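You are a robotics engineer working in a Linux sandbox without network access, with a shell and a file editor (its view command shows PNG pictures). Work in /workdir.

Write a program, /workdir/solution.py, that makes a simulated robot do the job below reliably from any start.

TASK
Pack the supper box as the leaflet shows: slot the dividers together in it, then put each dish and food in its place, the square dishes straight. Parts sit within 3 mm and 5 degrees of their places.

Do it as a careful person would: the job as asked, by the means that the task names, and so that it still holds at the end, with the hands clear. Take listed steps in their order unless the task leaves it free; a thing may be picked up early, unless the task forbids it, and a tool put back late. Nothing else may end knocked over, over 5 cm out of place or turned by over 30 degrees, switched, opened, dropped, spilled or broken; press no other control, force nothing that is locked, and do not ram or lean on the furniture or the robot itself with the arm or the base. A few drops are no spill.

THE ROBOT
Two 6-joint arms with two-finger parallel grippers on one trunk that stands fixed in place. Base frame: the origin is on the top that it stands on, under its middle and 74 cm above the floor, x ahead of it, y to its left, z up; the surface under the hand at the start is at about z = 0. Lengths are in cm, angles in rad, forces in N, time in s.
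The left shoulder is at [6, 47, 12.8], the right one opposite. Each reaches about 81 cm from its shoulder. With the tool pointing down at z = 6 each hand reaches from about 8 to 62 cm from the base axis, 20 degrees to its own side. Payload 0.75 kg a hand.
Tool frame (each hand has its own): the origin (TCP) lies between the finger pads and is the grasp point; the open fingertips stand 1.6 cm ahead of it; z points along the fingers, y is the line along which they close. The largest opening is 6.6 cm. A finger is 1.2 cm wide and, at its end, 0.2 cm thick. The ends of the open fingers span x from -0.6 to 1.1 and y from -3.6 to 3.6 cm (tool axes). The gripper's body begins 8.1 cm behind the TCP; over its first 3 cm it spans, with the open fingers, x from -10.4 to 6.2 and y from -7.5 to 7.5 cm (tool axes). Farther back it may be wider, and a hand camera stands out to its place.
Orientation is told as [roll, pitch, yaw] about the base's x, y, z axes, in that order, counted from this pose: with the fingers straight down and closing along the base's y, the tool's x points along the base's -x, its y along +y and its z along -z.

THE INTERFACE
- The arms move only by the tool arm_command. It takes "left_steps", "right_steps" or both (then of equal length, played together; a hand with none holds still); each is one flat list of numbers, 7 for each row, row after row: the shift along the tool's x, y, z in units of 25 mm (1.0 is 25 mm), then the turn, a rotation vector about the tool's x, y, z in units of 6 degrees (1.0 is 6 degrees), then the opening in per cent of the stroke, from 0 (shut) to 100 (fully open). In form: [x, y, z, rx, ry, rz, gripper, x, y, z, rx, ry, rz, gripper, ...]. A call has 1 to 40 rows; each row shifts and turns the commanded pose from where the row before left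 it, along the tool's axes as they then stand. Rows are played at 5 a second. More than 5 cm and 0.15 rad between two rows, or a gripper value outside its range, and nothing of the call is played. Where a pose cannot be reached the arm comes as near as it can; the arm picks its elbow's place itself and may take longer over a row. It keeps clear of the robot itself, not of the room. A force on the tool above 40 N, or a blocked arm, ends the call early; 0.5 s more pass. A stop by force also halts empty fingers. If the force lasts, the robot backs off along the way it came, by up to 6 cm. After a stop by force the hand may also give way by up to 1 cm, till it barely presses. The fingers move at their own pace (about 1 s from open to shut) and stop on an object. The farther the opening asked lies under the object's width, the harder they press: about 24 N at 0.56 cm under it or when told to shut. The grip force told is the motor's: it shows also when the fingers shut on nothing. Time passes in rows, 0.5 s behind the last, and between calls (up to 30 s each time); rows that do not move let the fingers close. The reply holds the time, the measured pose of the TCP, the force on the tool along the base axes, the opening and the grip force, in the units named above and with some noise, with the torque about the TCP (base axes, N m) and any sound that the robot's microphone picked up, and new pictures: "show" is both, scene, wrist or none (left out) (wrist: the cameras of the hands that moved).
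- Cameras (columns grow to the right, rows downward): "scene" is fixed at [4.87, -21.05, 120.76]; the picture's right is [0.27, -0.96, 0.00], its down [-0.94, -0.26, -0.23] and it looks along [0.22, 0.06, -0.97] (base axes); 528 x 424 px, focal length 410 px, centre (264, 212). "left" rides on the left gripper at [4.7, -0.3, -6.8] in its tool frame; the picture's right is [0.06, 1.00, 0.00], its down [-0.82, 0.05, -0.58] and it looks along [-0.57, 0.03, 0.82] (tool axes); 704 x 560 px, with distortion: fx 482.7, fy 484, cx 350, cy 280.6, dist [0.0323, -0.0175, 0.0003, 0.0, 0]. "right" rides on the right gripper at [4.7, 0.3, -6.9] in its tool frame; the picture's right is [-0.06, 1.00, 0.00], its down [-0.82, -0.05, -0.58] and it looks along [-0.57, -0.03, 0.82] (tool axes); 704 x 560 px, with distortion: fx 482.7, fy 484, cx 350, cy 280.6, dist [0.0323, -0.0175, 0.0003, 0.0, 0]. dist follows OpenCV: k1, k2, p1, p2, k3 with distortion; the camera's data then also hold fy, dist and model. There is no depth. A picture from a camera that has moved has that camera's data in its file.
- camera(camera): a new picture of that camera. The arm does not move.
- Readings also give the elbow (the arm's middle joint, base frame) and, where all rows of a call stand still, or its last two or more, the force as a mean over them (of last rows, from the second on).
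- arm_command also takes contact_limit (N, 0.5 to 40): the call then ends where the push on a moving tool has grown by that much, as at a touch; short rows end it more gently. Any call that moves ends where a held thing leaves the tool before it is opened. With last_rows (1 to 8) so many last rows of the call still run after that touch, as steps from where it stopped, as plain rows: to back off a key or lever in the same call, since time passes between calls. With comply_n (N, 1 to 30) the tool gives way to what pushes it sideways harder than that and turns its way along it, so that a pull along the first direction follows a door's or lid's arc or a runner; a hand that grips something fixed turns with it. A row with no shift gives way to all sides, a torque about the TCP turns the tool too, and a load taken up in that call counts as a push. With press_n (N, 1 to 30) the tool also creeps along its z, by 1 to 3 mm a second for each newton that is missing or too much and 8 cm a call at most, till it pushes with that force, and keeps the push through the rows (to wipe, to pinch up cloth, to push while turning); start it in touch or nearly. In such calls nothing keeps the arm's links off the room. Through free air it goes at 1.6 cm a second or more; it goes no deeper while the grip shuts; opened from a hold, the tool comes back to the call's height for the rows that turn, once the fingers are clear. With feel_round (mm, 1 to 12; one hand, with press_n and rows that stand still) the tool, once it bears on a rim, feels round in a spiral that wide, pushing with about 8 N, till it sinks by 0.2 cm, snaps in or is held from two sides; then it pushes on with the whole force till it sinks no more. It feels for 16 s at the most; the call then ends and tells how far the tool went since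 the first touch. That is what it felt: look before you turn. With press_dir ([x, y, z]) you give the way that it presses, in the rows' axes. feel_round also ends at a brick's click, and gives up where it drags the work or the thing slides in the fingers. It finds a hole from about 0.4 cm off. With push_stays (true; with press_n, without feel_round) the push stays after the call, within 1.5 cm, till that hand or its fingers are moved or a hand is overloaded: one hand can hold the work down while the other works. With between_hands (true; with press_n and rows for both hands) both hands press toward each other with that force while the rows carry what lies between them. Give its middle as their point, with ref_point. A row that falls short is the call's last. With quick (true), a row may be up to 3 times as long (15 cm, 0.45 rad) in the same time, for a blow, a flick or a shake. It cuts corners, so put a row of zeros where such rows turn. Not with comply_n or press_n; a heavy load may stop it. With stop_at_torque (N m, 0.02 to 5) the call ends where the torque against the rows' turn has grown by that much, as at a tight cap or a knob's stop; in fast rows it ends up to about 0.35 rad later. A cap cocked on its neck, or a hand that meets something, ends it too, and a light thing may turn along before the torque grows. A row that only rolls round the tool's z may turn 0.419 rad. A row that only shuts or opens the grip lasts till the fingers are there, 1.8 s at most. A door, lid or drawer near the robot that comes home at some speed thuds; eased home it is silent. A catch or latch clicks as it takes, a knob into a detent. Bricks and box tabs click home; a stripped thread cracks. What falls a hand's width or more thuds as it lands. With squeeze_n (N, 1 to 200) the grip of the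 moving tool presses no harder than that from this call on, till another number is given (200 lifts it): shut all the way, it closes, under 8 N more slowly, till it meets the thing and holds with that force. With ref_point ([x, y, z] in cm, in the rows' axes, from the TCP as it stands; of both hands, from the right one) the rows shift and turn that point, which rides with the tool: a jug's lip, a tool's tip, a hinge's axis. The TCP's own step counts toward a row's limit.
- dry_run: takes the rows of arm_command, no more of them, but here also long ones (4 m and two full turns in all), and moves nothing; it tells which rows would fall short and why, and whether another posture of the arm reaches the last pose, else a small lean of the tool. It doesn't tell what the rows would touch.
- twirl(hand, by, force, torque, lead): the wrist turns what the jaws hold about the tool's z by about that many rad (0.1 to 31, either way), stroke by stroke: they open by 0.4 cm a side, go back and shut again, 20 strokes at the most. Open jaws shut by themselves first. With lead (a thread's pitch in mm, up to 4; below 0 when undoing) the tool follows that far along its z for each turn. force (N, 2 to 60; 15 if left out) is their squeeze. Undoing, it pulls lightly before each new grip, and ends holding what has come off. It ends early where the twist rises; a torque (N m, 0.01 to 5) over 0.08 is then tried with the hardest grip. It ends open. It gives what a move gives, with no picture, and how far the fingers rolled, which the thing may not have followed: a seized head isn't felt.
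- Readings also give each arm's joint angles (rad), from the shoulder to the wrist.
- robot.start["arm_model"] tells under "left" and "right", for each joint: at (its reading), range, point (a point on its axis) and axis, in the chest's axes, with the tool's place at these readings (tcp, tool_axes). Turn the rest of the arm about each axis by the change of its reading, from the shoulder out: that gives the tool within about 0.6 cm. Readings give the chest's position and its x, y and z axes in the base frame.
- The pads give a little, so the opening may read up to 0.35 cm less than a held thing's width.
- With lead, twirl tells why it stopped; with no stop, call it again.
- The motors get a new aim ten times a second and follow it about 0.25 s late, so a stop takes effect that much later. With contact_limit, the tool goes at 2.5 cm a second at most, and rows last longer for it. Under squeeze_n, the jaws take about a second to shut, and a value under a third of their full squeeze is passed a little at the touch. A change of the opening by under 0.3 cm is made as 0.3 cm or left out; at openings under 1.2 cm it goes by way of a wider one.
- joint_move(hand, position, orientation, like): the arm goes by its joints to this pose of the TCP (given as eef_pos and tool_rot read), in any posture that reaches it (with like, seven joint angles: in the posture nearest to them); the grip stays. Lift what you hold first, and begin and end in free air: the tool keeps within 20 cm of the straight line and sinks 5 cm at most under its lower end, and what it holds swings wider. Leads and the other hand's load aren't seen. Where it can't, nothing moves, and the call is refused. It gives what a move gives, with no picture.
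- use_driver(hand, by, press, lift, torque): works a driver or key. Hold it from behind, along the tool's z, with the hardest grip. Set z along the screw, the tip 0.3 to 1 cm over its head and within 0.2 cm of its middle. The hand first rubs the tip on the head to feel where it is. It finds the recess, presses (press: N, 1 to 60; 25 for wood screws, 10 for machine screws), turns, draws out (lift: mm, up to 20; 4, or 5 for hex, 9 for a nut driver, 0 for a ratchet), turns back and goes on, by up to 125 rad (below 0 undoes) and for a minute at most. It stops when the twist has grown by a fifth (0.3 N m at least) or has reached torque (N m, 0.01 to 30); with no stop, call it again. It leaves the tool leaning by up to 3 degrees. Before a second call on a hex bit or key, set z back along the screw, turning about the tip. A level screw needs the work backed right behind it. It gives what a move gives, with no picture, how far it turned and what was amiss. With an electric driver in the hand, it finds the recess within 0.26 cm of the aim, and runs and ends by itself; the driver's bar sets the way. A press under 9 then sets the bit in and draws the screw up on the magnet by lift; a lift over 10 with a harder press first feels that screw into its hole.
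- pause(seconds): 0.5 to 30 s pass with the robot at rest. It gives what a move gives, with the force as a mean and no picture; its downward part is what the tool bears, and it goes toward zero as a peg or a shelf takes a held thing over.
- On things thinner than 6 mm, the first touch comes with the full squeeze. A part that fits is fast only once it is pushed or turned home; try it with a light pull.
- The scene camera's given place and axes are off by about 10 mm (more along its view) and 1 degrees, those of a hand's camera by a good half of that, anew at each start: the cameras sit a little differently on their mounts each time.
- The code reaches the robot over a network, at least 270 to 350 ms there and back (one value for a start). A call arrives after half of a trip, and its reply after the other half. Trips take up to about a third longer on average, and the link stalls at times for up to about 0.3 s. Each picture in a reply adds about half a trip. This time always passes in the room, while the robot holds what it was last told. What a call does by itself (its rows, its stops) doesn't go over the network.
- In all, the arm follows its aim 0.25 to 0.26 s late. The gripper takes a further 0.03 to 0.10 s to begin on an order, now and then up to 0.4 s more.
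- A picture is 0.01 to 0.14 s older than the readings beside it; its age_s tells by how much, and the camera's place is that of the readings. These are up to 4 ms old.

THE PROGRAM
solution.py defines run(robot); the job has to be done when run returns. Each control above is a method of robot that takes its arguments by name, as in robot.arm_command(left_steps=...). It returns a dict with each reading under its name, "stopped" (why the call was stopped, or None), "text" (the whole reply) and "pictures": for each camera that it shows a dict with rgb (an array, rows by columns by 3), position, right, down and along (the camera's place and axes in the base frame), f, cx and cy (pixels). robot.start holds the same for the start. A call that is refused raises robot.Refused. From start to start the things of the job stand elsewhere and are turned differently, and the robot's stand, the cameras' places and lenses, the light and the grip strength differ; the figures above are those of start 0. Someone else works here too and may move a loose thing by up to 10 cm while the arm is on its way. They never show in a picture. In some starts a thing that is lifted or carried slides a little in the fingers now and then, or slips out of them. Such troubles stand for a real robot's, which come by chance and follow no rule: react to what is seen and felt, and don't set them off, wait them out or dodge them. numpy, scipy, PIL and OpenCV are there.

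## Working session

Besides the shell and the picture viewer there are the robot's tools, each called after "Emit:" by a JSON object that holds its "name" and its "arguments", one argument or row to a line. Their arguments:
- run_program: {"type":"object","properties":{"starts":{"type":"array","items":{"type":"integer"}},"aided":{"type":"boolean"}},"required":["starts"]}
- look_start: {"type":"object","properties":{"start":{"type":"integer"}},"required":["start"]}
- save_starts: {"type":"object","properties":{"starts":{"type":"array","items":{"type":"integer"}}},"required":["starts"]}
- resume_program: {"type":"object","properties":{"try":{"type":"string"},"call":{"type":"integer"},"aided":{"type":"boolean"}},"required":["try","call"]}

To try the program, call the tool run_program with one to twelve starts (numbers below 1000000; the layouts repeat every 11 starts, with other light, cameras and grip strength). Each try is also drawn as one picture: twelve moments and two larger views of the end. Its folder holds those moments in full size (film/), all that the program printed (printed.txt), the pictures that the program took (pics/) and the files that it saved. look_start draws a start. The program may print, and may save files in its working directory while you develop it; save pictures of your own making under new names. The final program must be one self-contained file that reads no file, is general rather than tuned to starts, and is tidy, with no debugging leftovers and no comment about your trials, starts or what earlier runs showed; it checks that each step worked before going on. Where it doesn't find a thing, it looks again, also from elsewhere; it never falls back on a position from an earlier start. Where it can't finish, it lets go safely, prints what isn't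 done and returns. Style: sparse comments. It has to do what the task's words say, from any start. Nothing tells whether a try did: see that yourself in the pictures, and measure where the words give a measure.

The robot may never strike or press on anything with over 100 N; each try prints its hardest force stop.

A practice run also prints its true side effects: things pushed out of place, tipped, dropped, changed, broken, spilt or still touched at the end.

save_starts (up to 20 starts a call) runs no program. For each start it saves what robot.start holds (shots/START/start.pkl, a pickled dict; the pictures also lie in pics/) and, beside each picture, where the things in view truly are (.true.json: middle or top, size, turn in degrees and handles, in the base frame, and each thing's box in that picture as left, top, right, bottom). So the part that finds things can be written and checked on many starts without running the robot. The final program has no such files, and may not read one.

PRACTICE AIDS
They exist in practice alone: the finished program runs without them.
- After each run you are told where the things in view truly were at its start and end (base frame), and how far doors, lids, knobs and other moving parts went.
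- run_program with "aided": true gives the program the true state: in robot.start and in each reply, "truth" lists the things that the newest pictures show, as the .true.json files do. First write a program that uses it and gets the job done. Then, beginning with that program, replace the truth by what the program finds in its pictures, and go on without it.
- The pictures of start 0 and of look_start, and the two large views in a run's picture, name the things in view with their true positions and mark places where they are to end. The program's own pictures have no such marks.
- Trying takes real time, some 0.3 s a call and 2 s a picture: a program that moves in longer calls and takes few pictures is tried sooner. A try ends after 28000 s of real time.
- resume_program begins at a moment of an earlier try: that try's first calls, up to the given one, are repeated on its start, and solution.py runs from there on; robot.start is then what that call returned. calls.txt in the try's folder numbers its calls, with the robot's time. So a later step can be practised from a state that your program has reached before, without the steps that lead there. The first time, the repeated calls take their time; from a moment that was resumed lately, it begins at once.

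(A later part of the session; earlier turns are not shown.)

```bash
cd /workdir && ls && wc -l src/* && cat dev/build.sh && cat src/00* src/10* src/20*
```

```text
dev
pics
runs
shots
solution.py
src
start0
w
  139 src/10_geometry.py
  181 src/20_arm.py
  199 src/30_view.py
   96 src/40_box.py
  218 src/50_things.py
  166 src/60_motion.py
  999 total
#!/bin/sh
cd /workdir; cat src/*.py > dev/sol.py
"""Packs the supper box: dividers, then dishes, then foods, as the leaflet shows.

Each arm first calibrates its joints and its camera on the rim of the box. Things are then
found by colour, located by fitting their outlines, and checked after they are put down.
Lengths are in cm, angles in rad, poses are 4 x 4 matrices; the table top is z = 0.
"""
import functools
import itertools
from dataclasses import dataclass, field

import cv2
import numpy as np
from scipy.spatial.transform import Rotation

DEG = np.pi / 180
X, Y, Z = range(3)


class Trouble(Exception):
    """A step did not work out."""


# ---------------------------------------------------------------- geometry

def first(pair):
    return pair[0]


def shift(x=0.0, y=0.0, z=0.0):
    pose = np.eye(4)
    pose[:3, 3] = x, y, z
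    return pose


def turn(axis, angle):
    """Rotation about a coordinate axis, for one angle or an array of them."""
    i, j = (axis + 1) % 3, (axis + 2) % 3
    pose = np.zeros(np.shape(angle) + (4, 4))
    pose[..., axis, axis] = pose[..., 3, 3] = 1
    pose[..., i, i] = pose[..., j, j] = np.cos(angle)
    pose[..., j, i] = np.sin(angle)
    pose[..., i, j] = -pose[..., j, i]
    return pose


def motion(step):
    """The pose of a shift and a rotation vector."""
    pose = shift(*step[:3])
    pose[:3, :3] = cv2.Rodrigues(np.array(step[3:], float))[0]
    return pose


def inverse(pose):
    return np.linalg.inv(pose)


def offset(start, end):
    """The shift and rotation vector that lead from start to end, in the axes of start."""
    step = inverse(start) @ end
    return np.r_[step[:3, 3], Rotation.from_matrix(step[:3, :3]).as_rotvec()]


def moved(pose, points):
    return points @ np.swapaxes(pose[..., :3, :3], -1, -2) + pose[..., None, :3, 3]


def flat(x, y, yaw, z=0.0):
    return shift(x, y, z) @ turn(Z, yaw)


def heading(pose):
    return np.arctan2(pose[1, 0], pose[0, 0])


def level(pose):
    return flat(*pose[:2, 3], heading(pose))


def lean(pose):
    return np.arccos(np.clip(pose[2, 2], -1, 1))


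def length(vectors):
    return np.linalg.norm(vectors, axis=-1)


def unit(vectors):
    return vectors / np.maximum(length(vectors), 1e-9)[..., None]


def grid(*axes):
    return np.array(list(itertools.product(*axes)), float)


def corners(size):
    return grid(*[(-s / 2, s / 2) for s in size])


def carried(pose, blocks):
    return [(pose @ at, half) for at, half in blocks]


def block(x, y, z, *half):
    """A box from its middle and three half sizes, or an upright cylinder from a radius and a half height."""
    return shift(x, y, z), np.array(half, float)


def distance_to(blocks, centres, radii=0.0):
    """The least distance of each set of balls from the blocks."""
    least = np.full(centres.shape[:-2], np.inf)
    for pose, half in blocks:
        local = np.abs(moved(inverse(pose), centres))
        beyond = (local if len(half) == 3 else np.stack([length(local[..., :2]), local[..., 2]], -1)) - half
        least = np.minimum(least, (length(np.maximum(beyond, 0)) + np.minimum(beyond.max(-1), 0) - radii).min(-1))
    return least


def blocked(blocks, eyes, points):
    """For each eye and point, whether a block lies between them."""
    hit = np.zeros(np.broadcast_shapes(eyes.shape, points.shape)[:-1], bool)
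    for pose, half in blocks:
        half = half if len(half) == 3 else half[[0, 0, 1]] * [0.9, 0.9, 1]
        start, end = moved(inverse(pose), eyes), moved(inverse(pose), points)
        times = (np.array([-half, half]).reshape(2, *[1] * hit.ndim, 3) - start) / (end - start + 1e-9)
        hit |= np.maximum(times.min(0).max(-1), 0) < np.minimum(times.max(0).min(-1), 0.99)
    return hit


def robust_fit(misses, start, spread, tolerance, rounds=5):
    """Gauss-Newton with Cauchy weights and a prior of the given widths about zero."""
    values = np.array(start, float)
    for _ in range(rounds):
        errors = misses(values)
        slopes = np.array([misses(values + step) - errors for step in np.diag(spread) * 1e-4]) * 1e4
        weighted = slopes / (tolerance ** 2 + errors ** 2)
        values -= spread * np.linalg.solve(weighted @ slopes.T + np.eye(len(values)),
                                           weighted @ errors + values / spread)
    return values


# ---------------------------------------------------------------- arm

# The tool frame used here has its origin between the fingertips.
TIP = shift(0.36, 0, 1.55)
UPPER_ARM, FOREARM, WRIST = (5.96, 0, 30.0), 30.0, 19.97
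JOINT_LOW = np.array([-2.9, -1.3, 0.42, -1.6, 0.25, -2.95])
JOINT_HIGH = np.array([2.9, 1.16, 2.75, 1.6, 2.1, 2.95])
DEAD_BAND = np.array([0.13, 0.7, 0.4, 0.1, 0.12, 0.06]) * DEG
ROW_UNITS = np.array([2.5] * 3 + [6 * DEG] * 3)
FULL_OPENING = 6.6
PARKED = np.array([0.0, -0.55, 2.0, 0.0, 1.45, 0.0])

# One finger as cross-sections: z, least and most x, inner and outer y from the pad.
FINGER = np.array([[0.0, -0.51, 0.5, 0.0, 0.17], [-5.2, -2.37, 1.52, 0.51, 2.47],
                   [-6.0, -2.7, 2.2, 0.58, 2.6], [-7.2, -3.15, 2.55, 0.65, 2.7]])
# Rail, camera, motor and bracket of the gripper as balls: x, y, z, radius.
GRIPPER = np.array([(-0.4, y, -11.8, 2.6) for y in np.linspace(-5.8, 5.8, 5)]
                   + [(-0.4, y, -8.8, 2.2) for y in (-4.4, -2, 2, 4.4)]
                   + [(4.8, 0, -9.4, 1.4), (2.6, 0, -10.2, 1.2), (-8.2, 0, -14.6, 3.2), (-4.5, 0, -15.5, 2.2),
                      (-0.4, 0, -15.5, 3.4), (-0.4, 0, -19, 3.6), (-0.4, 0, -22, 4.2)])


def links(joints):
    """Upper arm, forearm and TCP as seen from the shoulder."""
    q = np.moveaxis(joints, -1, 0)
    upper = turn(Z, q[0]) @ turn(Y, q[1])
    fore = upper @ shift(*UPPER_ARM) @ turn(Y, q[2])
    tcp = fore @ shift(z=FOREARM) @ turn(Z, q[3]) @ turn(Y, q[4]) @ turn(Z, q[5]) @ shift(z=WRIST)
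    return upper, fore, tcp


def joints_for(tcp):
    wrist = tcp[..., :3, 3] - WRIST * tcp[..., :3, 2]
    upper, crook = np.hypot(UPPER_ARM[0], UPPER_ARM[2]), np.arctan2(UPPER_ARM[0], UPPER_ARM[2])
    bend = np.arccos(np.clip((length(wrist) ** 2 - upper ** 2 - FOREARM ** 2) / (2 * upper * FOREARM), -1, 1))
    waist = np.arctan2(wrist[..., 1], wrist[..., 0])
    shoulder = (np.arctan2(length(wrist[..., :2]), wrist[..., 2]) - crook
                - np.arctan2(FOREARM * np.sin(bend), upper + FOREARM * np.cos(bend)))
    rest = turn(Y, -shoulder - bend - crook) @ turn(Z, -waist) @ tcp
    return np.stack([waist, shoulder, bend + crook, np.arctan2(rest[..., 1, 2], rest[..., 0, 2]),
                     np.arccos(np.clip(rest[..., 2, 2], -1, 1)), np.arctan2(rest[..., 2, 1], -rest[..., 2, 0])], -1)


def within_limits(joints):
    """Whether the joints are in range and the wrist is well off the waist's axis."""
    shoulder, elbow = joints[..., 1], joints[..., 2]
    reach = UPPER_ARM[0] * np.cos(shoulder) + UPPER_ARM[2] * np.sin(shoulder) + FOREARM * np.sin(shoulder + elbow)
    return ((joints > JOINT_LOW) & (joints < JOINT_HIGH)).all(-1) & (reach > 8)


def pointing(yaw, tilt=0.0):
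    """Fingers down, then tipped about their closing axis toward the heading yaw."""
    return turn(Z, yaw) @ turn(Y, np.pi - tilt)


def finger_points(opening, sides, depths, across=2):
    x0, x1, y0, y1 = (np.interp(depths, -FINGER[:, 0], column) for column in FINGER.T[1:])
    return np.vstack([np.c_[x, side * (opening / 2 + y), -np.asarray(depths)]
                      for side in sides for x in np.linspace(x0, x1, across) for y in (y0, y1)])


def hand_balls(opening):
    points = finger_points(opening, (1, -1), np.linspace(0, 7.2, 7))
    return np.vstack([points, GRIPPER[:, :3]]), np.r_[np.zeros(len(points)), GRIPPER[:, 3]]


class Arm:
    """One arm with its camera. Its joints have friction, so each is led beyond its goal."""

    def __init__(self, robot, name):
        self.robot, self.name = robot, name
        self.shoulder = shift(6, 47 if name == 'left' else -47, 12.8)
        self.read(robot.start)
        picture = robot.start['pictures'][name]
        camera = shift(*picture['position'])
        camera[:3, :3] = Rotation.from_matrix(np.c_[picture['right'], picture['down'], picture['along']]).as_matrix()
        self.given_mount = inverse(self.tcp @ TIP) @ camera
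        self.lens = np.array([[picture['f'], 0, picture['cx']], [0, picture['fy'], picture['cy']], [0, 0, 1]])
        self.size = picture['rgb'].shape[1::-1]
        self.undistortion = cv2.initUndistortRectifyMap(self.lens, np.array(picture['dist'], float), None,
                                                        self.lens, self.size, cv2.CV_32FC1)
        self.set_errors(np.zeros(18))
        self.aim, self.sag, self.way = self.tcp, np.zeros(6), np.zeros(6)
        self.jaws = self.opening
        self.held, self.hold = None, None
        self.gain = np.full(3, 1 / 150)

    def set_errors(self, errors):
        """Joint zeros, the stand and the camera mount, six numbers each."""
        self.errors = errors
        self.base = self.shoulder @ motion(errors[6:12])
        self.mount = motion(errors[12:]) @ self.given_mount

    def read(self, reply):
        self.reply = reply
        self.tcp = shift(*reply[self.name + '_eef_pos']) @ np.diag([-1.0, 1, -1, 1])
        self.tcp[:3, :3] = Rotation.from_euler('xyz', reply[self.name + '_tool_rot']).as_matrix() @ self.tcp[:3, :3]
        self.joints = joints_for(inverse(self.shoulder) @ self.tcp)
        self.opening = reply[self.name + '_opening']

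    def tool(self, joints=None):
        """Where the fingertips truly are at these readings."""
        return self.base @ links((self.joints if joints is None else joints) + self.errors[:6])[2] @ TIP

    def solve(self, tool):
        return joints_for(inverse(self.base) @ tool @ inverse(TIP)) - self.errors[:6]

    def balls(self, joints=None):
        """Centres and radii of balls that cover the load, the hand, the forearm and the upper arm."""
        upper, fore, tcp = (self.base @ link
                            for link in links((self.joints if joints is None else joints) + self.errors[:6]))
        along, (hand, radii) = np.linspace(0.15, 1, 6)[:, None], hand_balls(self.opening)
        load = moved(self.hold, self.held.kind.hull) if self.held else np.zeros((0, 3))
        centres = np.concatenate([moved(tcp @ TIP, np.vstack([load, hand])),
                                  moved(fore, along * [0, 0, FOREARM]), moved(upper, along * UPPER_ARM)], -2)
        return centres, np.r_[np.zeros(len(load)), radii, np.full(12, 4.5)]

    def play(self, aims, **options):
        """Sends joint aims as rows."""
        rows = []
        for joints in aims:
            row = np.round(offset(self.aim, self.shoulder @ links(joints)[2]) / ROW_UNITS, 4)
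            self.aim = self.aim @ motion(row * ROW_UNITS)
            rows.append([*row.tolist(), round(float(np.clip(self.jaws / FULL_OPENING, 0, 1)) * 100, 1)])
        for k in range(0, len(rows), 40):
            self.read(self.robot.arm_command(**{self.name + '_steps': sum(rows[k:k + 40], [])}, **options))
            if self.reply['stopped'] or 'out of reach' in self.reply['text']:
                self.aim, self.way = self.tcp, np.zeros(6)
                raise Trouble(f'the {self.name} arm was stopped ({self.reply["stopped"] or "out of reach"})')

    def aimed(self):
        return joints_for(inverse(self.shoulder) @ self.aim)

    def follow(self, path, pace=3.5, learn=0.0, **options):
        """Goes through the joint positions of path at pace cm a row."""
        aims, here, last = [], self.joints, self.aimed()
        for goal in path:
            self.way = np.where(np.abs(goal - here) > 0.03 * DEG, np.sign(goal - here), self.way)
            here, aim = goal, goal + self.sag + self.way * DEAD_BAND
            steps = np.diff(links(np.linspace(last, aim, 21))[2], axis=0) * 20
            rows = max(length(steps[:, :3, 3]).max() / pace, length(steps[:, :3, :3].reshape(20, 9)).max() / 0.195)
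            aims += list(np.linspace(last, aim, int(rows) + 2)[1:])
            last = aim
        self.play(aims, **options)
        self.sag = np.clip(self.sag + learn * (here - self.joints), -1.6 * DEG, 1.6 * DEG)

    def line(self, start, end):
        step = offset(start, end)
        parts = int(max(length(step[:3]) / 1.5, length(step[3:]) / 0.1)) + 1
        return self.solve(np.array([start @ motion(step * k / parts) for k in range(1, parts + 1)]))

    def slide(self, *tools, pace=1.2, learn=0.7, **options):
        """Goes through the tool poses on straight lines."""
        path = np.vstack([self.line(*pair) for pair in zip((self.tool(),) + tools, tools)])
        if np.abs(np.diff(np.vstack([self.joints, path]), axis=0)).max() > 0.6:
            raise Trouble(f'the {self.name} arm has no straight way')
        self.follow(path, pace, learn, **options)

    def nudge(self, step, rows=1, **options):
        """Shifts the aim as it stands, which leaves the friction in the joints as it is."""
        aims = np.array([shift(*np.multiply(step, k / rows)) @ self.aim for k in range(1, rows + 1)])
        self.play(joints_for(inverse(self.shoulder) @ aims), **options)

    def settle(self, tool, points, slack, tries=8):
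        """Comes down on tool until the points of the tool frame miss by less than slack."""
        for _ in range(tries):
            miss = moved(inverse(tool) @ self.tool(), points) - points
            if (np.abs(miss) < slack).all():
                return True
            self.slide(shift(z=0.4) @ tool, tool, learn=0.5)
        return False

    def set_jaws(self, opening, squeeze=200):
        self.jaws = opening
        self.play([self.aimed()] * 2, squeeze_n=squeeze)

    def picture(self):
        self.play([self.aimed()], show='wrist')
        return View(self, self.reply['pictures'][self.name]['rgb'])
cat: 'src/00*': No such file or directory
```

```bash
cd /workdir && cat src/30* src/40*
```

```text
# ---------------------------------------------------------------- pictures

BRIGHTER, LESS_RED = np.full(3, 1 / 3), np.array([-1.0, 1, 0])
MAP_CELL = 0.5
MAP = np.dstack(np.meshgrid(np.arange(-8, 78, MAP_CELL), np.arange(-78, 62, MAP_CELL), [0]))


@functools.lru_cache(60)
def tint(view, colour):
    """How well each pixel fits a range of hue, saturation and value, from 0 to 1."""
    smooth = cv2.GaussianBlur(view.rgb * np.float32(view.arm.gain), (0, 0), 1.2)
    hue, saturation, value = cv2.split(cv2.cvtColor(smooth, cv2.COLOR_RGB2HSV))
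    fit = 1
    for channel, (low, high), soft in zip(((hue + 60) % 360 - 60, saturation, value), colour, (3, 0.08, 0.2)):
        fit = fit * np.clip(0.5 + np.minimum(channel - low, high - channel) / soft, 0, 1)
    return fit


def project(lens, points):
    return points[..., :2] / np.maximum(points[..., 2:], 0.3) * lens.diagonal()[:2] + lens[:2, 2]


def sample(image, pixels):
    if not pixels.size:
        return np.zeros(pixels.shape[:2] + image.shape[2:])
    pixels = pixels.astype(np.float32)
    return cv2.remap(image, pixels[..., 0], pixels[..., 1], cv2.INTER_LINEAR, borderMode=cv2.BORDER_REPLICATE)


def fill(mask, pixels, value=1):
    cv2.fillConvexPoly(mask, cv2.convexHull(np.clip(np.round(pixels), -9999, 9999).astype(np.int32)), value)


def draw_fingers(mask, lens, tool, opening):
    """Marks the fingers of a gripper whose tool frame is given in the camera's frame."""
    for side, depths in itertools.product((1, -1), ((0, 5.2), (5.2, 7.2))):
        fill(mask, project(lens, moved(tool, finger_points(opening, [side], depths))))


def finger_mask(arm, opening, margin):
    mask = np.zeros(arm.size[::-1], np.uint8)
    draw_fingers(mask, arm.lens, inverse(arm.mount), opening)
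    mask[[0, -1]] = mask[:, [0, -1]] = 1
    return cv2.dilate(mask, np.ones((2 * margin + 1,) * 2, np.uint8))


def marked(mask, pixels):
    column, row = np.moveaxis(np.clip(pixels, 0, np.array(mask.shape[::-1]) - 1).astype(int), -1, 0)
    return mask[row, column] > 0


def view_weight(rays):
    """Higher for rays to a camera that is near and overhead."""
    return 40 * np.maximum(rays[..., 2], 0) / (rays ** 2).sum(-1) * np.minimum(40 / length(rays), 1)


def peak(values):
    """Where each row is highest, between its samples, and how high."""
    rows, best = np.arange(len(values)), values[:, 1:-1].argmax(1) + 1
    before, top, after = (values[rows, best + k] for k in (-1, 0, 1))
    return best + np.clip((before - after) / np.minimum(2 * (before - 2 * top + after), -1e-9), -0.5, 0.5), top


def strokes(segments, spacing):
    """Points and directions along segments (start, end, colour weights of the edge)."""
    points, tangents, weights = [], [], []
    for start, end, weight in segments:
        run = np.subtract(end, start)
        count = int(length(run) / spacing) + 1
        points.append(start + (np.arange(count)[:, None] + 0.5) / count * run)
        tangents.append(np.tile(unit(run), (count, 1)))
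        weights.append(np.tile(weight, (count, 1)))
    return np.vstack(points), np.vstack(tangents), np.vstack(weights)


@dataclass
class Matches:
    """Points of a model and the edges found for them in a picture."""
    lens: np.ndarray
    points: np.ndarray
    pixels: np.ndarray
    normals: np.ndarray
    sought: int

    def misses(self, pose):
        return ((project(self.lens, moved(pose, self.points)) - self.pixels) * self.normals).sum(1)


class View:
    """An undistorted picture of a hand camera."""

    def __init__(self, arm, rgb):
        self.arm, self.joints, self.opening, self.lens = arm, arm.joints, arm.opening, arm.lens
        self.rgb = cv2.remap(rgb, *arm.undistortion, cv2.INTER_CUBIC, borderMode=cv2.BORDER_REPLICATE)
        self.hide()

    @property
    def camera(self):
        return self.arm.tool(self.joints) @ self.arm.mount

    def hide(self, other=None):
        """Masks the camera's own fingers and, if the other arm is given, both arms."""
        self.hidden = finger_mask(self.arm, self.opening, 6)
        if other:
            back, mask = inverse(self.camera), np.zeros_like(self.hidden)
            draw_fingers(mask, self.lens, back @ other.tool(), other.opening)
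            centres, radii = (np.concatenate([theirs, own[-12:]])
                              for theirs, own in zip(other.balls(), self.arm.balls(self.joints)))
            for centre, radius in zip(moved(back, centres), radii):
                if radius and centre[2] > radius:
                    fill(mask, project(self.lens, centre + corners([1.7 * radius] * 3)))
            self.hidden |= cv2.dilate(mask, np.ones((9, 9), np.uint8))

    def pixels(self, points):
        return project(self.lens, moved(inverse(self.camera), points))

    def sees(self, points):
        return ~marked(self.hidden, self.pixels(points)) & (moved(inverse(self.camera), points)[..., 2] > 3)

    def weight(self, points):
        return view_weight(self.camera[:3, 3] - points)

    def from_above(self, image, height):
        """The image laid on a level plane, and where that plane is seen."""
        points = MAP + [0, 0, height]
        seen = self.sees(points)
        return sample(np.float32(image), self.pixels(points)) * seen, seen

    def match(self, pose, points, tangents, reach, strength, masked=True):
        """Seeks edges across the outline of a model whose pose is given in the camera's frame.

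        strength rates the places on lines that run outward across it; an edge rates over 1."""
        pixels = project(self.lens, moved(pose, points))
        along = unit(project(self.lens, moved(pose, points + 0.01 * tangents)) - pixels)
        normals = along[:, ::-1] * [1, -1]
        lines = pixels[:, None] + np.arange(-reach - 1.5, reach + 1.6, 0.5)[:, None] * normals[:, None]
        colours = np.mean([sample(self.rgb, lines + k * along[:, None]) for k in (-1.5, -0.5, 0.5, 1.5)], 0)
        rating = strength(lines, colours)
        sought = (moved(pose, points)[:, 2] > 2) & (pixels > 5).all(1) & (pixels < np.subtract(self.arm.size, 6)).all(1)
        if masked:
            rating[marked(self.hidden, lines[:, 2:-2])] = 0
            sought &= ~marked(self.hidden, pixels)
        place, top = peak(rating)
        good = sought & (top > 1)
        found = pixels + (place[:, None] / 2 - reach - 0.5) * normals
        return Matches(self.lens, points[good], found[good], normals[good], sought.sum())

    def match_segments(self, pose, segments, spacing, reach, blocks=(), masked=True):
        """Matches straight edges (start, end, the colour weights that rise across it)."""
        outline = strokes(segments, spacing)
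        points, tangents, weights = (part[~blocked(blocks, inverse(pose)[None, :3, 3], outline[0])] for part in outline)

        def strength(_, colours):
            signal = ((102 * (colours / 255) ** 2.2 if reach <= 6 else colours / 8) * weights[:, None]).sum(2)
            return signal[:, 4:] - signal[:, :-4]

        return self.match(pose, points, tangents, reach, strength, masked)


def refine(pose, spread, reaches, eyes, seek, play=0.0):
    """Fits a pose to edges. eyes are (view, camera pose), spread the prior's widths for shift and turn.

    Each camera may be off by play. Returns the pose, the share of the sought points that lie
    on an edge, and the matches."""
    spread = np.maximum(np.r_[spread, np.tile([play, play, 2 * play], len(eyes) * (play > 0))], 1e-5)
    backs, values = [inverse(camera) for _, camera in eyes], np.zeros(len(spread))
    centre, attitude = shift(*pose[:3, 3]), shift(*-pose[:3, 3]) @ pose

    def seen(v):
        trial = centre @ motion(v[:6]) @ attitude
        return [shift(*v[6 + 3 * k:9 + 3 * k]) @ back @ trial for k, back in enumerate(backs)]

    def misses(v):
        return np.concatenate([m.misses(at) for m, at in zip(matches, seen(v))])

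    for reach in reaches:
        matches = [seek(view, at, reach) for (view, _), at in zip(eyes, seen(values))]
        values = robust_fit(misses, values, spread, max(reach / 4, 0.8), 4)
    share = (np.abs(misses(values)) < 1.4).sum() / max(sum(m.sought for m in matches), 20)
    return centre @ motion(values[:6]) @ attitude, share, matches


def rectangles(chart, size, rim, steps, count):
    """The level poses at which a rectangle is most filled, and its surround least, in a chart."""
    radius = int((length(np.array(size)) / 2 + rim) / MAP_CELL)
    points = np.dstack(np.meshgrid(*[np.arange(-radius, radius + 1) * MAP_CELL] * 2))
    scores = []
    for yaw in np.arange(steps) * np.pi / steps:
        beyond = (np.abs(points @ turn(Z, yaw)[:2, :2]) - np.array(size) / 2).max(2)
        inside, around = beyond < 0, (beyond > rim / 3) & (beyond < rim)
        kernel = np.float32(inside / inside.sum() - around / around.sum())
        scores.append(cv2.filter2D(np.float32(chart), -1, kernel, borderType=cv2.BORDER_CONSTANT))
    best, poses = np.max(scores, 0), []
    for _ in range(count):
        row, column = np.unravel_index(best.argmax(), best.shape)
        poses.append(flat(*MAP[row, column, :2], np.argmax([score[row, column] for score in scores]) * np.pi / steps))
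        best[(np.abs(moved(inverse(poses[-1]), MAP)[..., :2]) < np.array(size) / 2 + rim).all(2)] = -9
    return poses

# ---------------------------------------------------------------- box and calibration

BOX_INSIDE, BOX_HEIGHT, BOX_FLOOR = (27.0, 18.0), 4.4, 0.6
BOX_RIM = grid(np.linspace(-13.5, 13.5, 7), (-9, 9), [BOX_HEIGHT])
BOX_RIM = np.vstack([BOX_RIM, grid((-13.5, 13.5), np.linspace(-4.5, 4.5, 3), [BOX_HEIGHT])])
BOX_WALLS = [wall for way in (1, -1) for wall in (block(13.8 * way, 0, 2.2, 0.3, 9.6, 2.2),
                                                   block(0, 9.3 * way, 2.2, 14.1, 0.3, 2.2))]
TABLE_COLOUR = np.array([1, 0.733, 0.48])
ERROR_SPREAD = np.r_[np.array([1, 1, 1, 3, 3, 3]) * DEG, [0.5] * 3, [0.5 * DEG] * 3, [0.6] * 3, [0.8 * DEG] * 3]


def match_box(view, pose, reach, blocks=(), divided=False):
    """The red-to-black edges of the rim and the dividers and, close up, the rim against the table."""
    eye, segments = inverse(pose)[:3, 3], []
    for side in range(4):
        spin = turn(Z, side * np.pi / 2)
        far, wide = (13.51, 9.0) if side % 2 == 0 else (9.0, 13.51)
        out = spin[:3, 0] @ eye
        lines = [(far + 0.03, 4.38, LESS_RED) if out > far else (far, 4.29, LESS_RED)]
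        if reach < 10 and out < far + 0.5:
            lines.append((far + 0.585, 4.38, BRIGHTER))
        if divided:
            lines += [(x - 0.3, 4.2, LESS_RED) for x in ((0,) if side % 2 else (-4.6, 4.6)) if out > x]
        segments += [(*moved(spin, np.array([[x, wide - 0.5, z], [x, 0.5 - wide, z]])), tone) for x, z, tone in lines]
    return view.match_segments(pose, segments, 0.6 if length(eye) > 22 else 0.3, reach, blocks)


def spot_box(views):
    chart = max((view.from_above(view.rgb[..., 0] > 2.0 * view.rgb[..., 1] + 10, BOX_HEIGHT)[0] for view in views),
                key=np.sum)
    return rectangles(chart, BOX_INSIDE, 3, 60, 1)[0] if chart.sum() > 500 else None


def match_fingers(view, pose, reach):
    segments = []
    for side in (1, -1):
        chain = (np.array([[-2.13, 0.45, -4.55], [-0.51, 0, 0], [0.5, 0, 0], [0.5, 0.168, 0], [1.0, 1.3, -2.55]])
                 + [0, view.opening / 2, 0]) * [1, side, 1]
        for start, end in (chain[0:2], chain[1:3], chain[3:5]):
            start, end = start + 0.12 * unit(end - start), end + 0.12 * unit(start - end)
            segments.append((start, end, BRIGHTER) if side > 0 else (end, start, BRIGHTER))
    return view.match_segments(pose, segments, 0.1, reach, masked=False)


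def measure_fingers(views):
    """Matches the outline of the open fingers in the mean of pictures with various backgrounds."""
    arm = views[0].arm
    blend = View(arm, views[0].rgb)
    blend.rgb, blend.opening = np.mean([view.rgb for view in views], 0, np.float32), views[0].opening
    pose, share, matches = refine(np.eye(4), ERROR_SPREAD[12:] * [1, 1, 1, 2, 2, 2], (70, 45, 25, 12, 6, 3, 3),
                                  [(blend, arm.given_mount)], match_fingers)
    if share < 0.6:
        raise Trouble(f'the {arm.name} camera does not show its fingers')
    arm.set_errors(np.r_[arm.errors[:12], offset(pose, np.eye(4))])
    return matches[0]


def adjust(arms, box, sightings, fingers):
    """Finds the arms' errors and the box's pose that explain all sightings (view, matches) of the rim."""
    spread = np.r_[np.tile(ERROR_SPREAD, len(arms)), 20, 20, 1]

    def misses(values):
        for arm, errors in zip(arms, values[:-3].reshape(-1, 18)):
            arm.set_errors(errors)
        pose = box @ flat(*values[-3:])
        return np.concatenate([matches.misses(inverse(view.camera) @ pose) for view, matches in sightings]
                              + [fingers[arm].misses(inverse(arm.mount)) for arm in arms])

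    values = np.concatenate([arm.errors for arm in arms] + [np.zeros(3)])
    for tolerance in (30, 6, 1.5):
        values = robust_fit(misses, values, spread, tolerance, 3)
    misses(values)
    return box @ flat(*values[-3:])


def sight_box(view, box):
    """Matches the rim in one picture without trusting the camera's pose."""
    spread, eyes = [4, 4, 4, 0.1, 0.1, 0.1], [(view, view.camera)]
    for fresh in (False, True):
        start = spot_box([view]) if fresh else box
        if start is not None:
            start = start @ turn(Z, np.pi * (start[:2, 0] @ box[:2, 0] < 0))
            _, share, matches = refine(start, spread, (45, 25, 12, 6, 3, 3), eyes, match_box)
            if share > 0.8 and len(matches[0].points) > 90:
                return view, matches[0]
    return None



def balance(views):
    """Sets a camera's colour gains so that the table has its usual colour."""
    points = grid(np.arange(5, 55, 2), np.arange(-55, 50, 2), [0])
    colours = 1.0 + np.vstack([sample(view.rgb, view.pixels(points[view.sees(points)])[None])[0]
                               for view in views if view.sees(points).any()])
    views[0].arm.gain = TABLE_COLOUR / (np.median(colours[:, 1]) * np.median(colours / colours[:, 1:2], 0))
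```

```bash
cd /workdir && cat src/50*
```

```text
# ---------------------------------------------------------------- things

ANY = (-999, 999)
BLUE, GREEN, YELLOW = ((205, 270), (0.2, 2), ANY), ((52, 160), (0.2, 2), ANY), ((37, 60), (0.5, 2), (0.6, 9))
WHITE, PINK, RED = (ANY, (-1, 0.24), (0.6, 9)), ((-40, 16), (0.09, 0.42), (0.7, 9)), ((-20, 4), (0.4, 2), ANY)
ORANGE, OCHRE = ((13, 24.5), (0.42, 2), (0.85, 9)), ((32.5, 41), (0.44, 0.75), (0.7, 9))
BROWN, CREAM, BLACK = ((12, 28), (0.25, 2), (0.25, 0.95)), ((34, 46), (0.2, 0.5), (0.85, 9)), (ANY, ANY, (-1, 0.48))
UMBER, PAPER, WOOD = ((0, 50), ANY, (0, 0.75)), (ANY, (-1, 0.13), (0.7, 9)), ((24, 33), (0.25, 0.7), (0.55, 9))


def lathe(*profile):
    """A round body from its radii at some heights."""
    angles = np.arange(40) * np.pi / 20
    return np.vstack([np.c_[r * np.cos(angles), r * np.sin(angles), np.full(40, z)] for r, z in profile])


def square(*profile):
    return np.vstack([grid((-r, r), (-r, r), [z]) for r, z in profile])


def pillow(size, radius=0.0):
    ball = unit(grid(*[(0, 0.41, 1)] * 3)[1:]) * radius + np.array(size) / 2 - radius
    return np.unique(np.vstack([ball * signs for signs in corners((2, 2, 2))]), axis=0) + [0, 0, size[2] / 2]


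class Kind:
    """A shape of convex, coloured parts, with its origin in the middle of its bounds.

    It looks the same after a turn by period degrees, and may lie in one of the falls (attitude, odds)."""

    def __init__(self, name, period, falls, parts, marks=(), walls=0, floors=(0, 1.2), screens=()):
        self.name, self.period, self.floors = name, period * DEG, floors
        self.rests = [(np.eye(4), 1), *falls]
        self.size = np.ptp(np.vstack([part for part, _ in parts]), axis=0)
        self.parts = [(part - [0, 0, self.size[2] / 2], colour) for part, colour in [*parts, *marks]]
        self.solids, self.screens = len(parts), list(screens)
        self.points = np.vstack([part for part, _ in self.parts])
        self.radius = length(self.points).max()
        x, y, z = self.size / 2
        self.hull = grid(np.linspace(-x, x, int(x) + 2), (-y, y), (-z, z))
        self.blocks = [block(0, 0, 0, x, y, z) if period else block(0, 0, 0, x, z)]
        if walls:
            self.blocks = [(turn(Z, k * 2 * np.pi / walls) @ shift(x - 0.16), np.array([0.16, x * np.tan(np.pi / walls), z]))
                           for k in range(walls)]

    def foot(self, pose):
        return moved(pose, self.points)[:, 2].min()

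    def resting(self, pose, floor):
        return shift(z=floor - self.foot(pose)) @ pose

    def outline(self, pose, count, blocks=(), marks=True):
        """Points, tangents and part numbers of the edges that a camera sees of the shape at this pose."""
        parts = [part for part, _ in self.parts[:None if marks else self.solids]]
        spacing = 2 * np.pi * min(self.radius, 7) / length(pose[:3, 3]) / count
        pieces, fronts = [], []
        for k in np.argsort([length(moved(pose, part).mean(0)) for part in parts]):
            pixels = np.float32(project(np.eye(3), moved(pose, parts[k])) * 500)
            ring = parts[k][cv2.convexHull(pixels, returnPoints=False)[:, 0]]
            runs, rays = np.roll(ring, -1, 0) - ring, unit(moved(pose, ring))
            planes = np.cross(rays, np.roll(rays, -1, 0))
            ends = np.cumsum(length(planes))
            places = np.arange(spacing / 2, ends[-1], spacing)
            side = np.searchsorted(ends, places)
            points = ring[side] + runs[side] * (1 - (ends[side] - places) / length(planes)[side])[:, None]
            seen = ~blocked([*blocks, *carried(pose, self.screens)], np.zeros((1, 3)), moved(pose, points))
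            for front in fronts:
                seen &= (unit(moved(pose, points)) @ front.T).min(1) < -0.005
            fronts.append(unit(planes))
            pieces.append((points[seen], unit(runs[side])[seen], np.full(seen.sum(), k)))
        return map(np.concatenate, zip(*pieces))

    def tints(self, view, pixels, parts):
        """How well the pixels, a row for each point, have the colour of that point's part."""
        fit = np.zeros(pixels.shape[:2], np.float32)
        for k in np.unique(parts):
            fit[parts == k] = sample(tint(view, self.parts[k][1]), pixels[parts == k])
        return fit

    def match(self, view, pose, reach, blocks=()):
        points, tangents, parts = self.outline(pose, 40 + 12 * min(self.radius, 7), blocks)

        def strength(lines, colours):
            step, outward = colours[:, 4:] - colours[:, :-4], 2.5 * (lines[:, 2:3] - lines[:, :1])
            inside, outside = (self.tints(view, lines[:, 2:-2] + way * outward, parts) for way in (-1, 1))
            rise = np.sqrt(length(2 * step - step.mean(2, keepdims=True)) / 7)
            return rise * (1 + (inside - outside) * (0.8 if reach > 3 else 0.3))

        return view.match(pose, points, tangents, reach, strength)

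    def sides(self, view, pose, steps, width, blocks, marks):
        """Colour fit just inside and just outside the outline for each shift, where it is seen, and the parts."""
        back = inverse(view.camera)
        points, tangents, parts = self.outline(back @ pose, 20 + 3 * min(self.radius, 7), carried(back, blocks), marks)
        points, tangents = moved(back @ pose, points), tangents @ (back @ pose)[:3, :3].T
        pixels = project(view.lens, points[:, None] + steps @ back[:3, :3].T)
        outward = (unit(np.cross(tangents, points))[:, :2] * width * view.lens[0, 0] / points[:, 2:])[:, None]
        seen = ~marked(view.hidden, pixels) & (points[:, 2:] > 2)
        return self.tints(view, pixels - outward, parts), self.tints(view, pixels + outward, parts), seen, parts

    def contrast(self, views, pose, steps, width=0.3, blocks=()):
        """How well the right colours end at the outline, at the best shift of the pose, and that pose."""
        total, count = 0, 0
        for view in views:
            inside, outside, seen, _ = self.sides(view, pose, steps, width, blocks, False)
            total, count = total + ((inside - outside) * seen).sum(0), count + np.maximum(seen.sum(0), 0.7 * len(seen))
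        scores = total / np.maximum(count, 1)
        return scores.max(), shift(*steps[scores.argmax()]) @ pose

    def colouring(self, views, pose, blocks=()):
        """How well the parts show their colours."""
        samples = [self.sides(view, pose, np.zeros((1, 3)), 0.13, blocks, True) for view in views]
        inside, _, seen, parts = map(np.concatenate, zip(*samples))
        inside, parts = inside[seen], parts[seen[:, 0]]
        return np.mean([min(1, 2 * inside[parts == k].mean()) for k in np.unique(parts)] or [0])

    def fit(self, views, pose, spread, reaches, blocks=(), play=0.04, cameras=None):
        """Returns the fitted pose and the share of the outline that lies on edges."""
        eyes = dict(zip(views, cameras or [view.camera for view in views]))

        def seek(view, seen_pose, reach):
            return self.match(view, seen_pose, reach, carried(inverse(eyes[view]), blocks))

        return refine(pose, spread, reaches, list(eyes.items()), seek, play)[:2]

    def confirm(self, views, pose, blocks):
        """Fits the shape at rest close to a pose; returns a score up to 1 and the pose."""
        tip = 0.6 / self.radius ** 2
        pose, share = self.fit(views, pose, [1, 1, 0.06, tip, tip, 0.3], (9, 5, 3, 3), blocks)
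        contrast, _ = self.contrast(views, pose, np.zeros((1, 3)), blocks=blocks)
        return share * self.colouring(views, pose, blocks) * min(1, 0.4 + 1.5 * contrast), pose

    def align(self, views, near, attitude, floor, blocks):
        """The best contrast and pose at rest in an attitude, about a level pose."""
        stages = [(np.arange(0, max(self.period if abs(attitude[2, 2]) > 0.5 else 2 * np.pi, 0.02) - 0.01, 15 * DEG), 2, 2)]
        if self.radius > 6:
            stages = [(np.array([-3, 0, 3]) * DEG, 7, 5), (np.arange(-2, 3) * DEG, 2, 1)]
        for yaws, along, across in stages:
            steps = grid(np.linspace(-along, along, 17), np.arange(-across, across + 0.1, 0.25), [0]) @ near[:3, :3].T
            poses = [self.resting(near @ turn(Z, yaw) @ attitude, floor) for yaw in yaws]
            contrast, pose = max((self.contrast(views, pose, steps, blocks=blocks) for pose in poses), key=first)
            near = flat(*pose[:2, 3], heading(pose))
        return contrast, pose

    def seek(self, views, near, blocks=(), floors=None):
        """The best score and pose of the shape at rest about a level pose."""
        best = 0, None
        for (attitude, odds), floor in itertools.product(self.rests, floors or self.floors):
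            contrast, pose = self.align(views, near, attitude, floor, blocks) if best[0] < odds else (0, None)
            if contrast > 0.1:
                score, pose = self.confirm(views, pose, blocks)
                best = max(best, (odds * score, pose), key=first)
        return best

    def spot(self, views, blocks, count, within=True):
        """Scores and poses at the likeliest places in a part of the map, the best first."""
        height, found = self.size[2] * 0.6 + min(self.floors), []
        for colour, part in {colour: part for part, colour in self.parts[self.solids - 1::-1]}.items():
            charts, seen = map(np.array, zip(*[view.from_above(tint(view, colour), height) for view in views]))
            weights = np.array([view.weight(MAP) for view in views]) * seen
            chart = (charts * weights).sum(0) / (weights.sum(0) + 0.1) * within
            chart[distance_to(blocks, MAP[..., None, :] + [0, 0, 1.5]) < 0] = 0
            size = 0.8 * np.ptp(part, axis=0)[:2] + 0.4
            for near in rectangles(chart, size, 1.8, 1 if self.radius < 6 else 45, count):
                chosen = best_views(views, moved(near, corners(self.size * [0.7, 0.7, 0])) + [0, 0, height], blocks)
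                for yaw in (0, np.pi)[:1 + (self.period > 4)] if chosen else ():
                    found.append(self.seek(chosen, near @ turn(Z, yaw), blocks))
        return sorted([pair for pair in found if pair[0]], key=first, reverse=True)


def best_views(views, points, blocks, count=3):
    worth = [view.weight(points).mean() * (view.sees(points) & ~blocked(blocks, view.camera[None, :3, 3], points)).mean() ** 3
             for view in views]
    return [views[k] for k in np.argsort(worth)[::-1][:count] if worth[k] > 0.15 * max(worth)]


def dish(name, colour, rim):
    return Kind(name, 90, [(ON_SIDE, 0.6), (UPSIDE_DOWN, 0.65)], [(square((2.45, 0), (2.84, 1.78)), colour)],
                [(square((2.81, 1.79)), rim), (square((2.58, 1.8)), colour)], walls=4)


ON_SIDE, ON_END, UPSIDE_DOWN = turn(X, np.pi / 2), turn(Y, np.pi / 2), turn(X, np.pi)
WHITE_DISH, GREEN_DISH = dish('white dish', WHITE, BLUE), dish('green dish', GREEN, UMBER)
BOWL = Kind('blue bowl', 0, [(ON_SIDE, 0.7), (UPSIDE_DOWN, 0.8)],
            [(lathe((1.98, 0), (2.41, 0.44), (2.79, 2.45), (2.74, 2.5)), BLUE)], walls=8)
RADISH = Kind('radish', 0, [(ON_SIDE, 0.95)], [(lathe((1.52, 0), (1.75, 0.26), (1.75, 2.84), (1.52, 3.1)), OCHRE)])
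SALMON = Kind('salmon', 180, [(ON_SIDE, 0.85), (ON_END, 0.85)], [(pillow((4.02, 2.63, 2.3), 0.45), ORANGE)])
OMELETTE = Kind('omelette', 180, [(ON_SIDE, 0.85), (ON_END, 0.85)], [(pillow((3.8, 2.8, 2.42), 0.53), YELLOW)])
RICE = Kind('rice cake', 0, [(ON_SIDE, 0.8), (UPSIDE_DOWN, 0.7)],
            [(lathe((2.53, 0), (2.69, 0.34), (2.69, 2.63), (2.54, 2.89)), WHITE),
             (lathe((0.28, 2.85), (0.66, 3.03), (0.81, 3.31), (0.66, 3.59), (0.28, 3.78)), RED)])
POT = Kind('soy pot', 0, [(ON_SIDE, 0.95)],
           [(lathe((1.51, 0), (1.87, 0.38), (1.87, 3.18), (1.7, 3.68)), BROWN),
            (lathe((1.78, 3.68), (1.78, 4.1)), CREAM), (lathe((0.27, 4.1), (0.5, 4.92)), BROWN)])
SWEET = Kind('bean sweet', 0, [(UPSIDE_DOWN, 0.8)],
             [(lathe((1.8, 0), (2.39, 0.45), (2.43, 1.1), (2.27, 1.9), (1.66, 2.6), (0.8, 2.98), (0.1, 3.1)), PINK)])
LONG_DIVIDER = Kind('long divider', 180, [(ON_SIDE, 0.9)], [(pillow((26.8, 0.6, 3.6)), BLACK)], floors=(0, 0.6))
SHORT_DIVIDER = Kind('short divider', 180, [(ON_SIDE, 0.9)], [(pillow((17.8, 0.6, 3.6)), BLACK)], floors=(0, 0.6))

RACK_SLOTS = ((LONG_DIVIDER, 4.45), (SHORT_DIVIDER, 0), (SHORT_DIVIDER, -4.45))
RACK = block(0, 0, -1.6, 7.5, 6.1, 0.8)
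FULL_RACK = Kind('rack', 360, [], [(pillow(kind.size) + [0, y, 0], BLACK) for kind, y in RACK_SLOTS],
                 floors=(0.6,), screens=[RACK])
BOARD = Kind('board', 180, [], [(pillow((25, 17, 1.2), 0.2), CREAM)], floors=(0,))
LEAFLET = Kind('leaflet', 360, [], [(np.array([[x, y, z] for x in (-21, 21) for y, z in ((-9.6, 0), (4.3, 26.2))]), PAPER)])


def leaflet_blocks(views):
    """The leaflet on its stand as a slanted slab with a block behind it; none if it is not found."""
    steps = grid(np.arange(50, 78, 1.5), np.arange(-40, 30, 1.5), [0])
    _, pose = max((LEAFLET.contrast(views, LEAFLET.resting(turn(Z, yaw * DEG), 0.2), steps, 1.2)
                   for yaw in range(-115, -64, 5)), key=first)
    views = sorted(views, key=lambda view: -LEAFLET.contrast([view], pose, np.zeros((1, 3)), 1.2)[0])[:5]
    pose, share = LEAFLET.fit(views, pose, [2, 2, 0, 0, 0, 0.1], (25, 12, 6, 3), play=0.1)
    blocks = [(shift(y=-2.65) @ turn(X, 62 * DEG) @ shift(z=-2), np.array([21.2, 15, 2.1])),
              block(0, 4, -3, 21.2, 6, 10)]
    return carried(pose, blocks) if share > 0.5 else []
```

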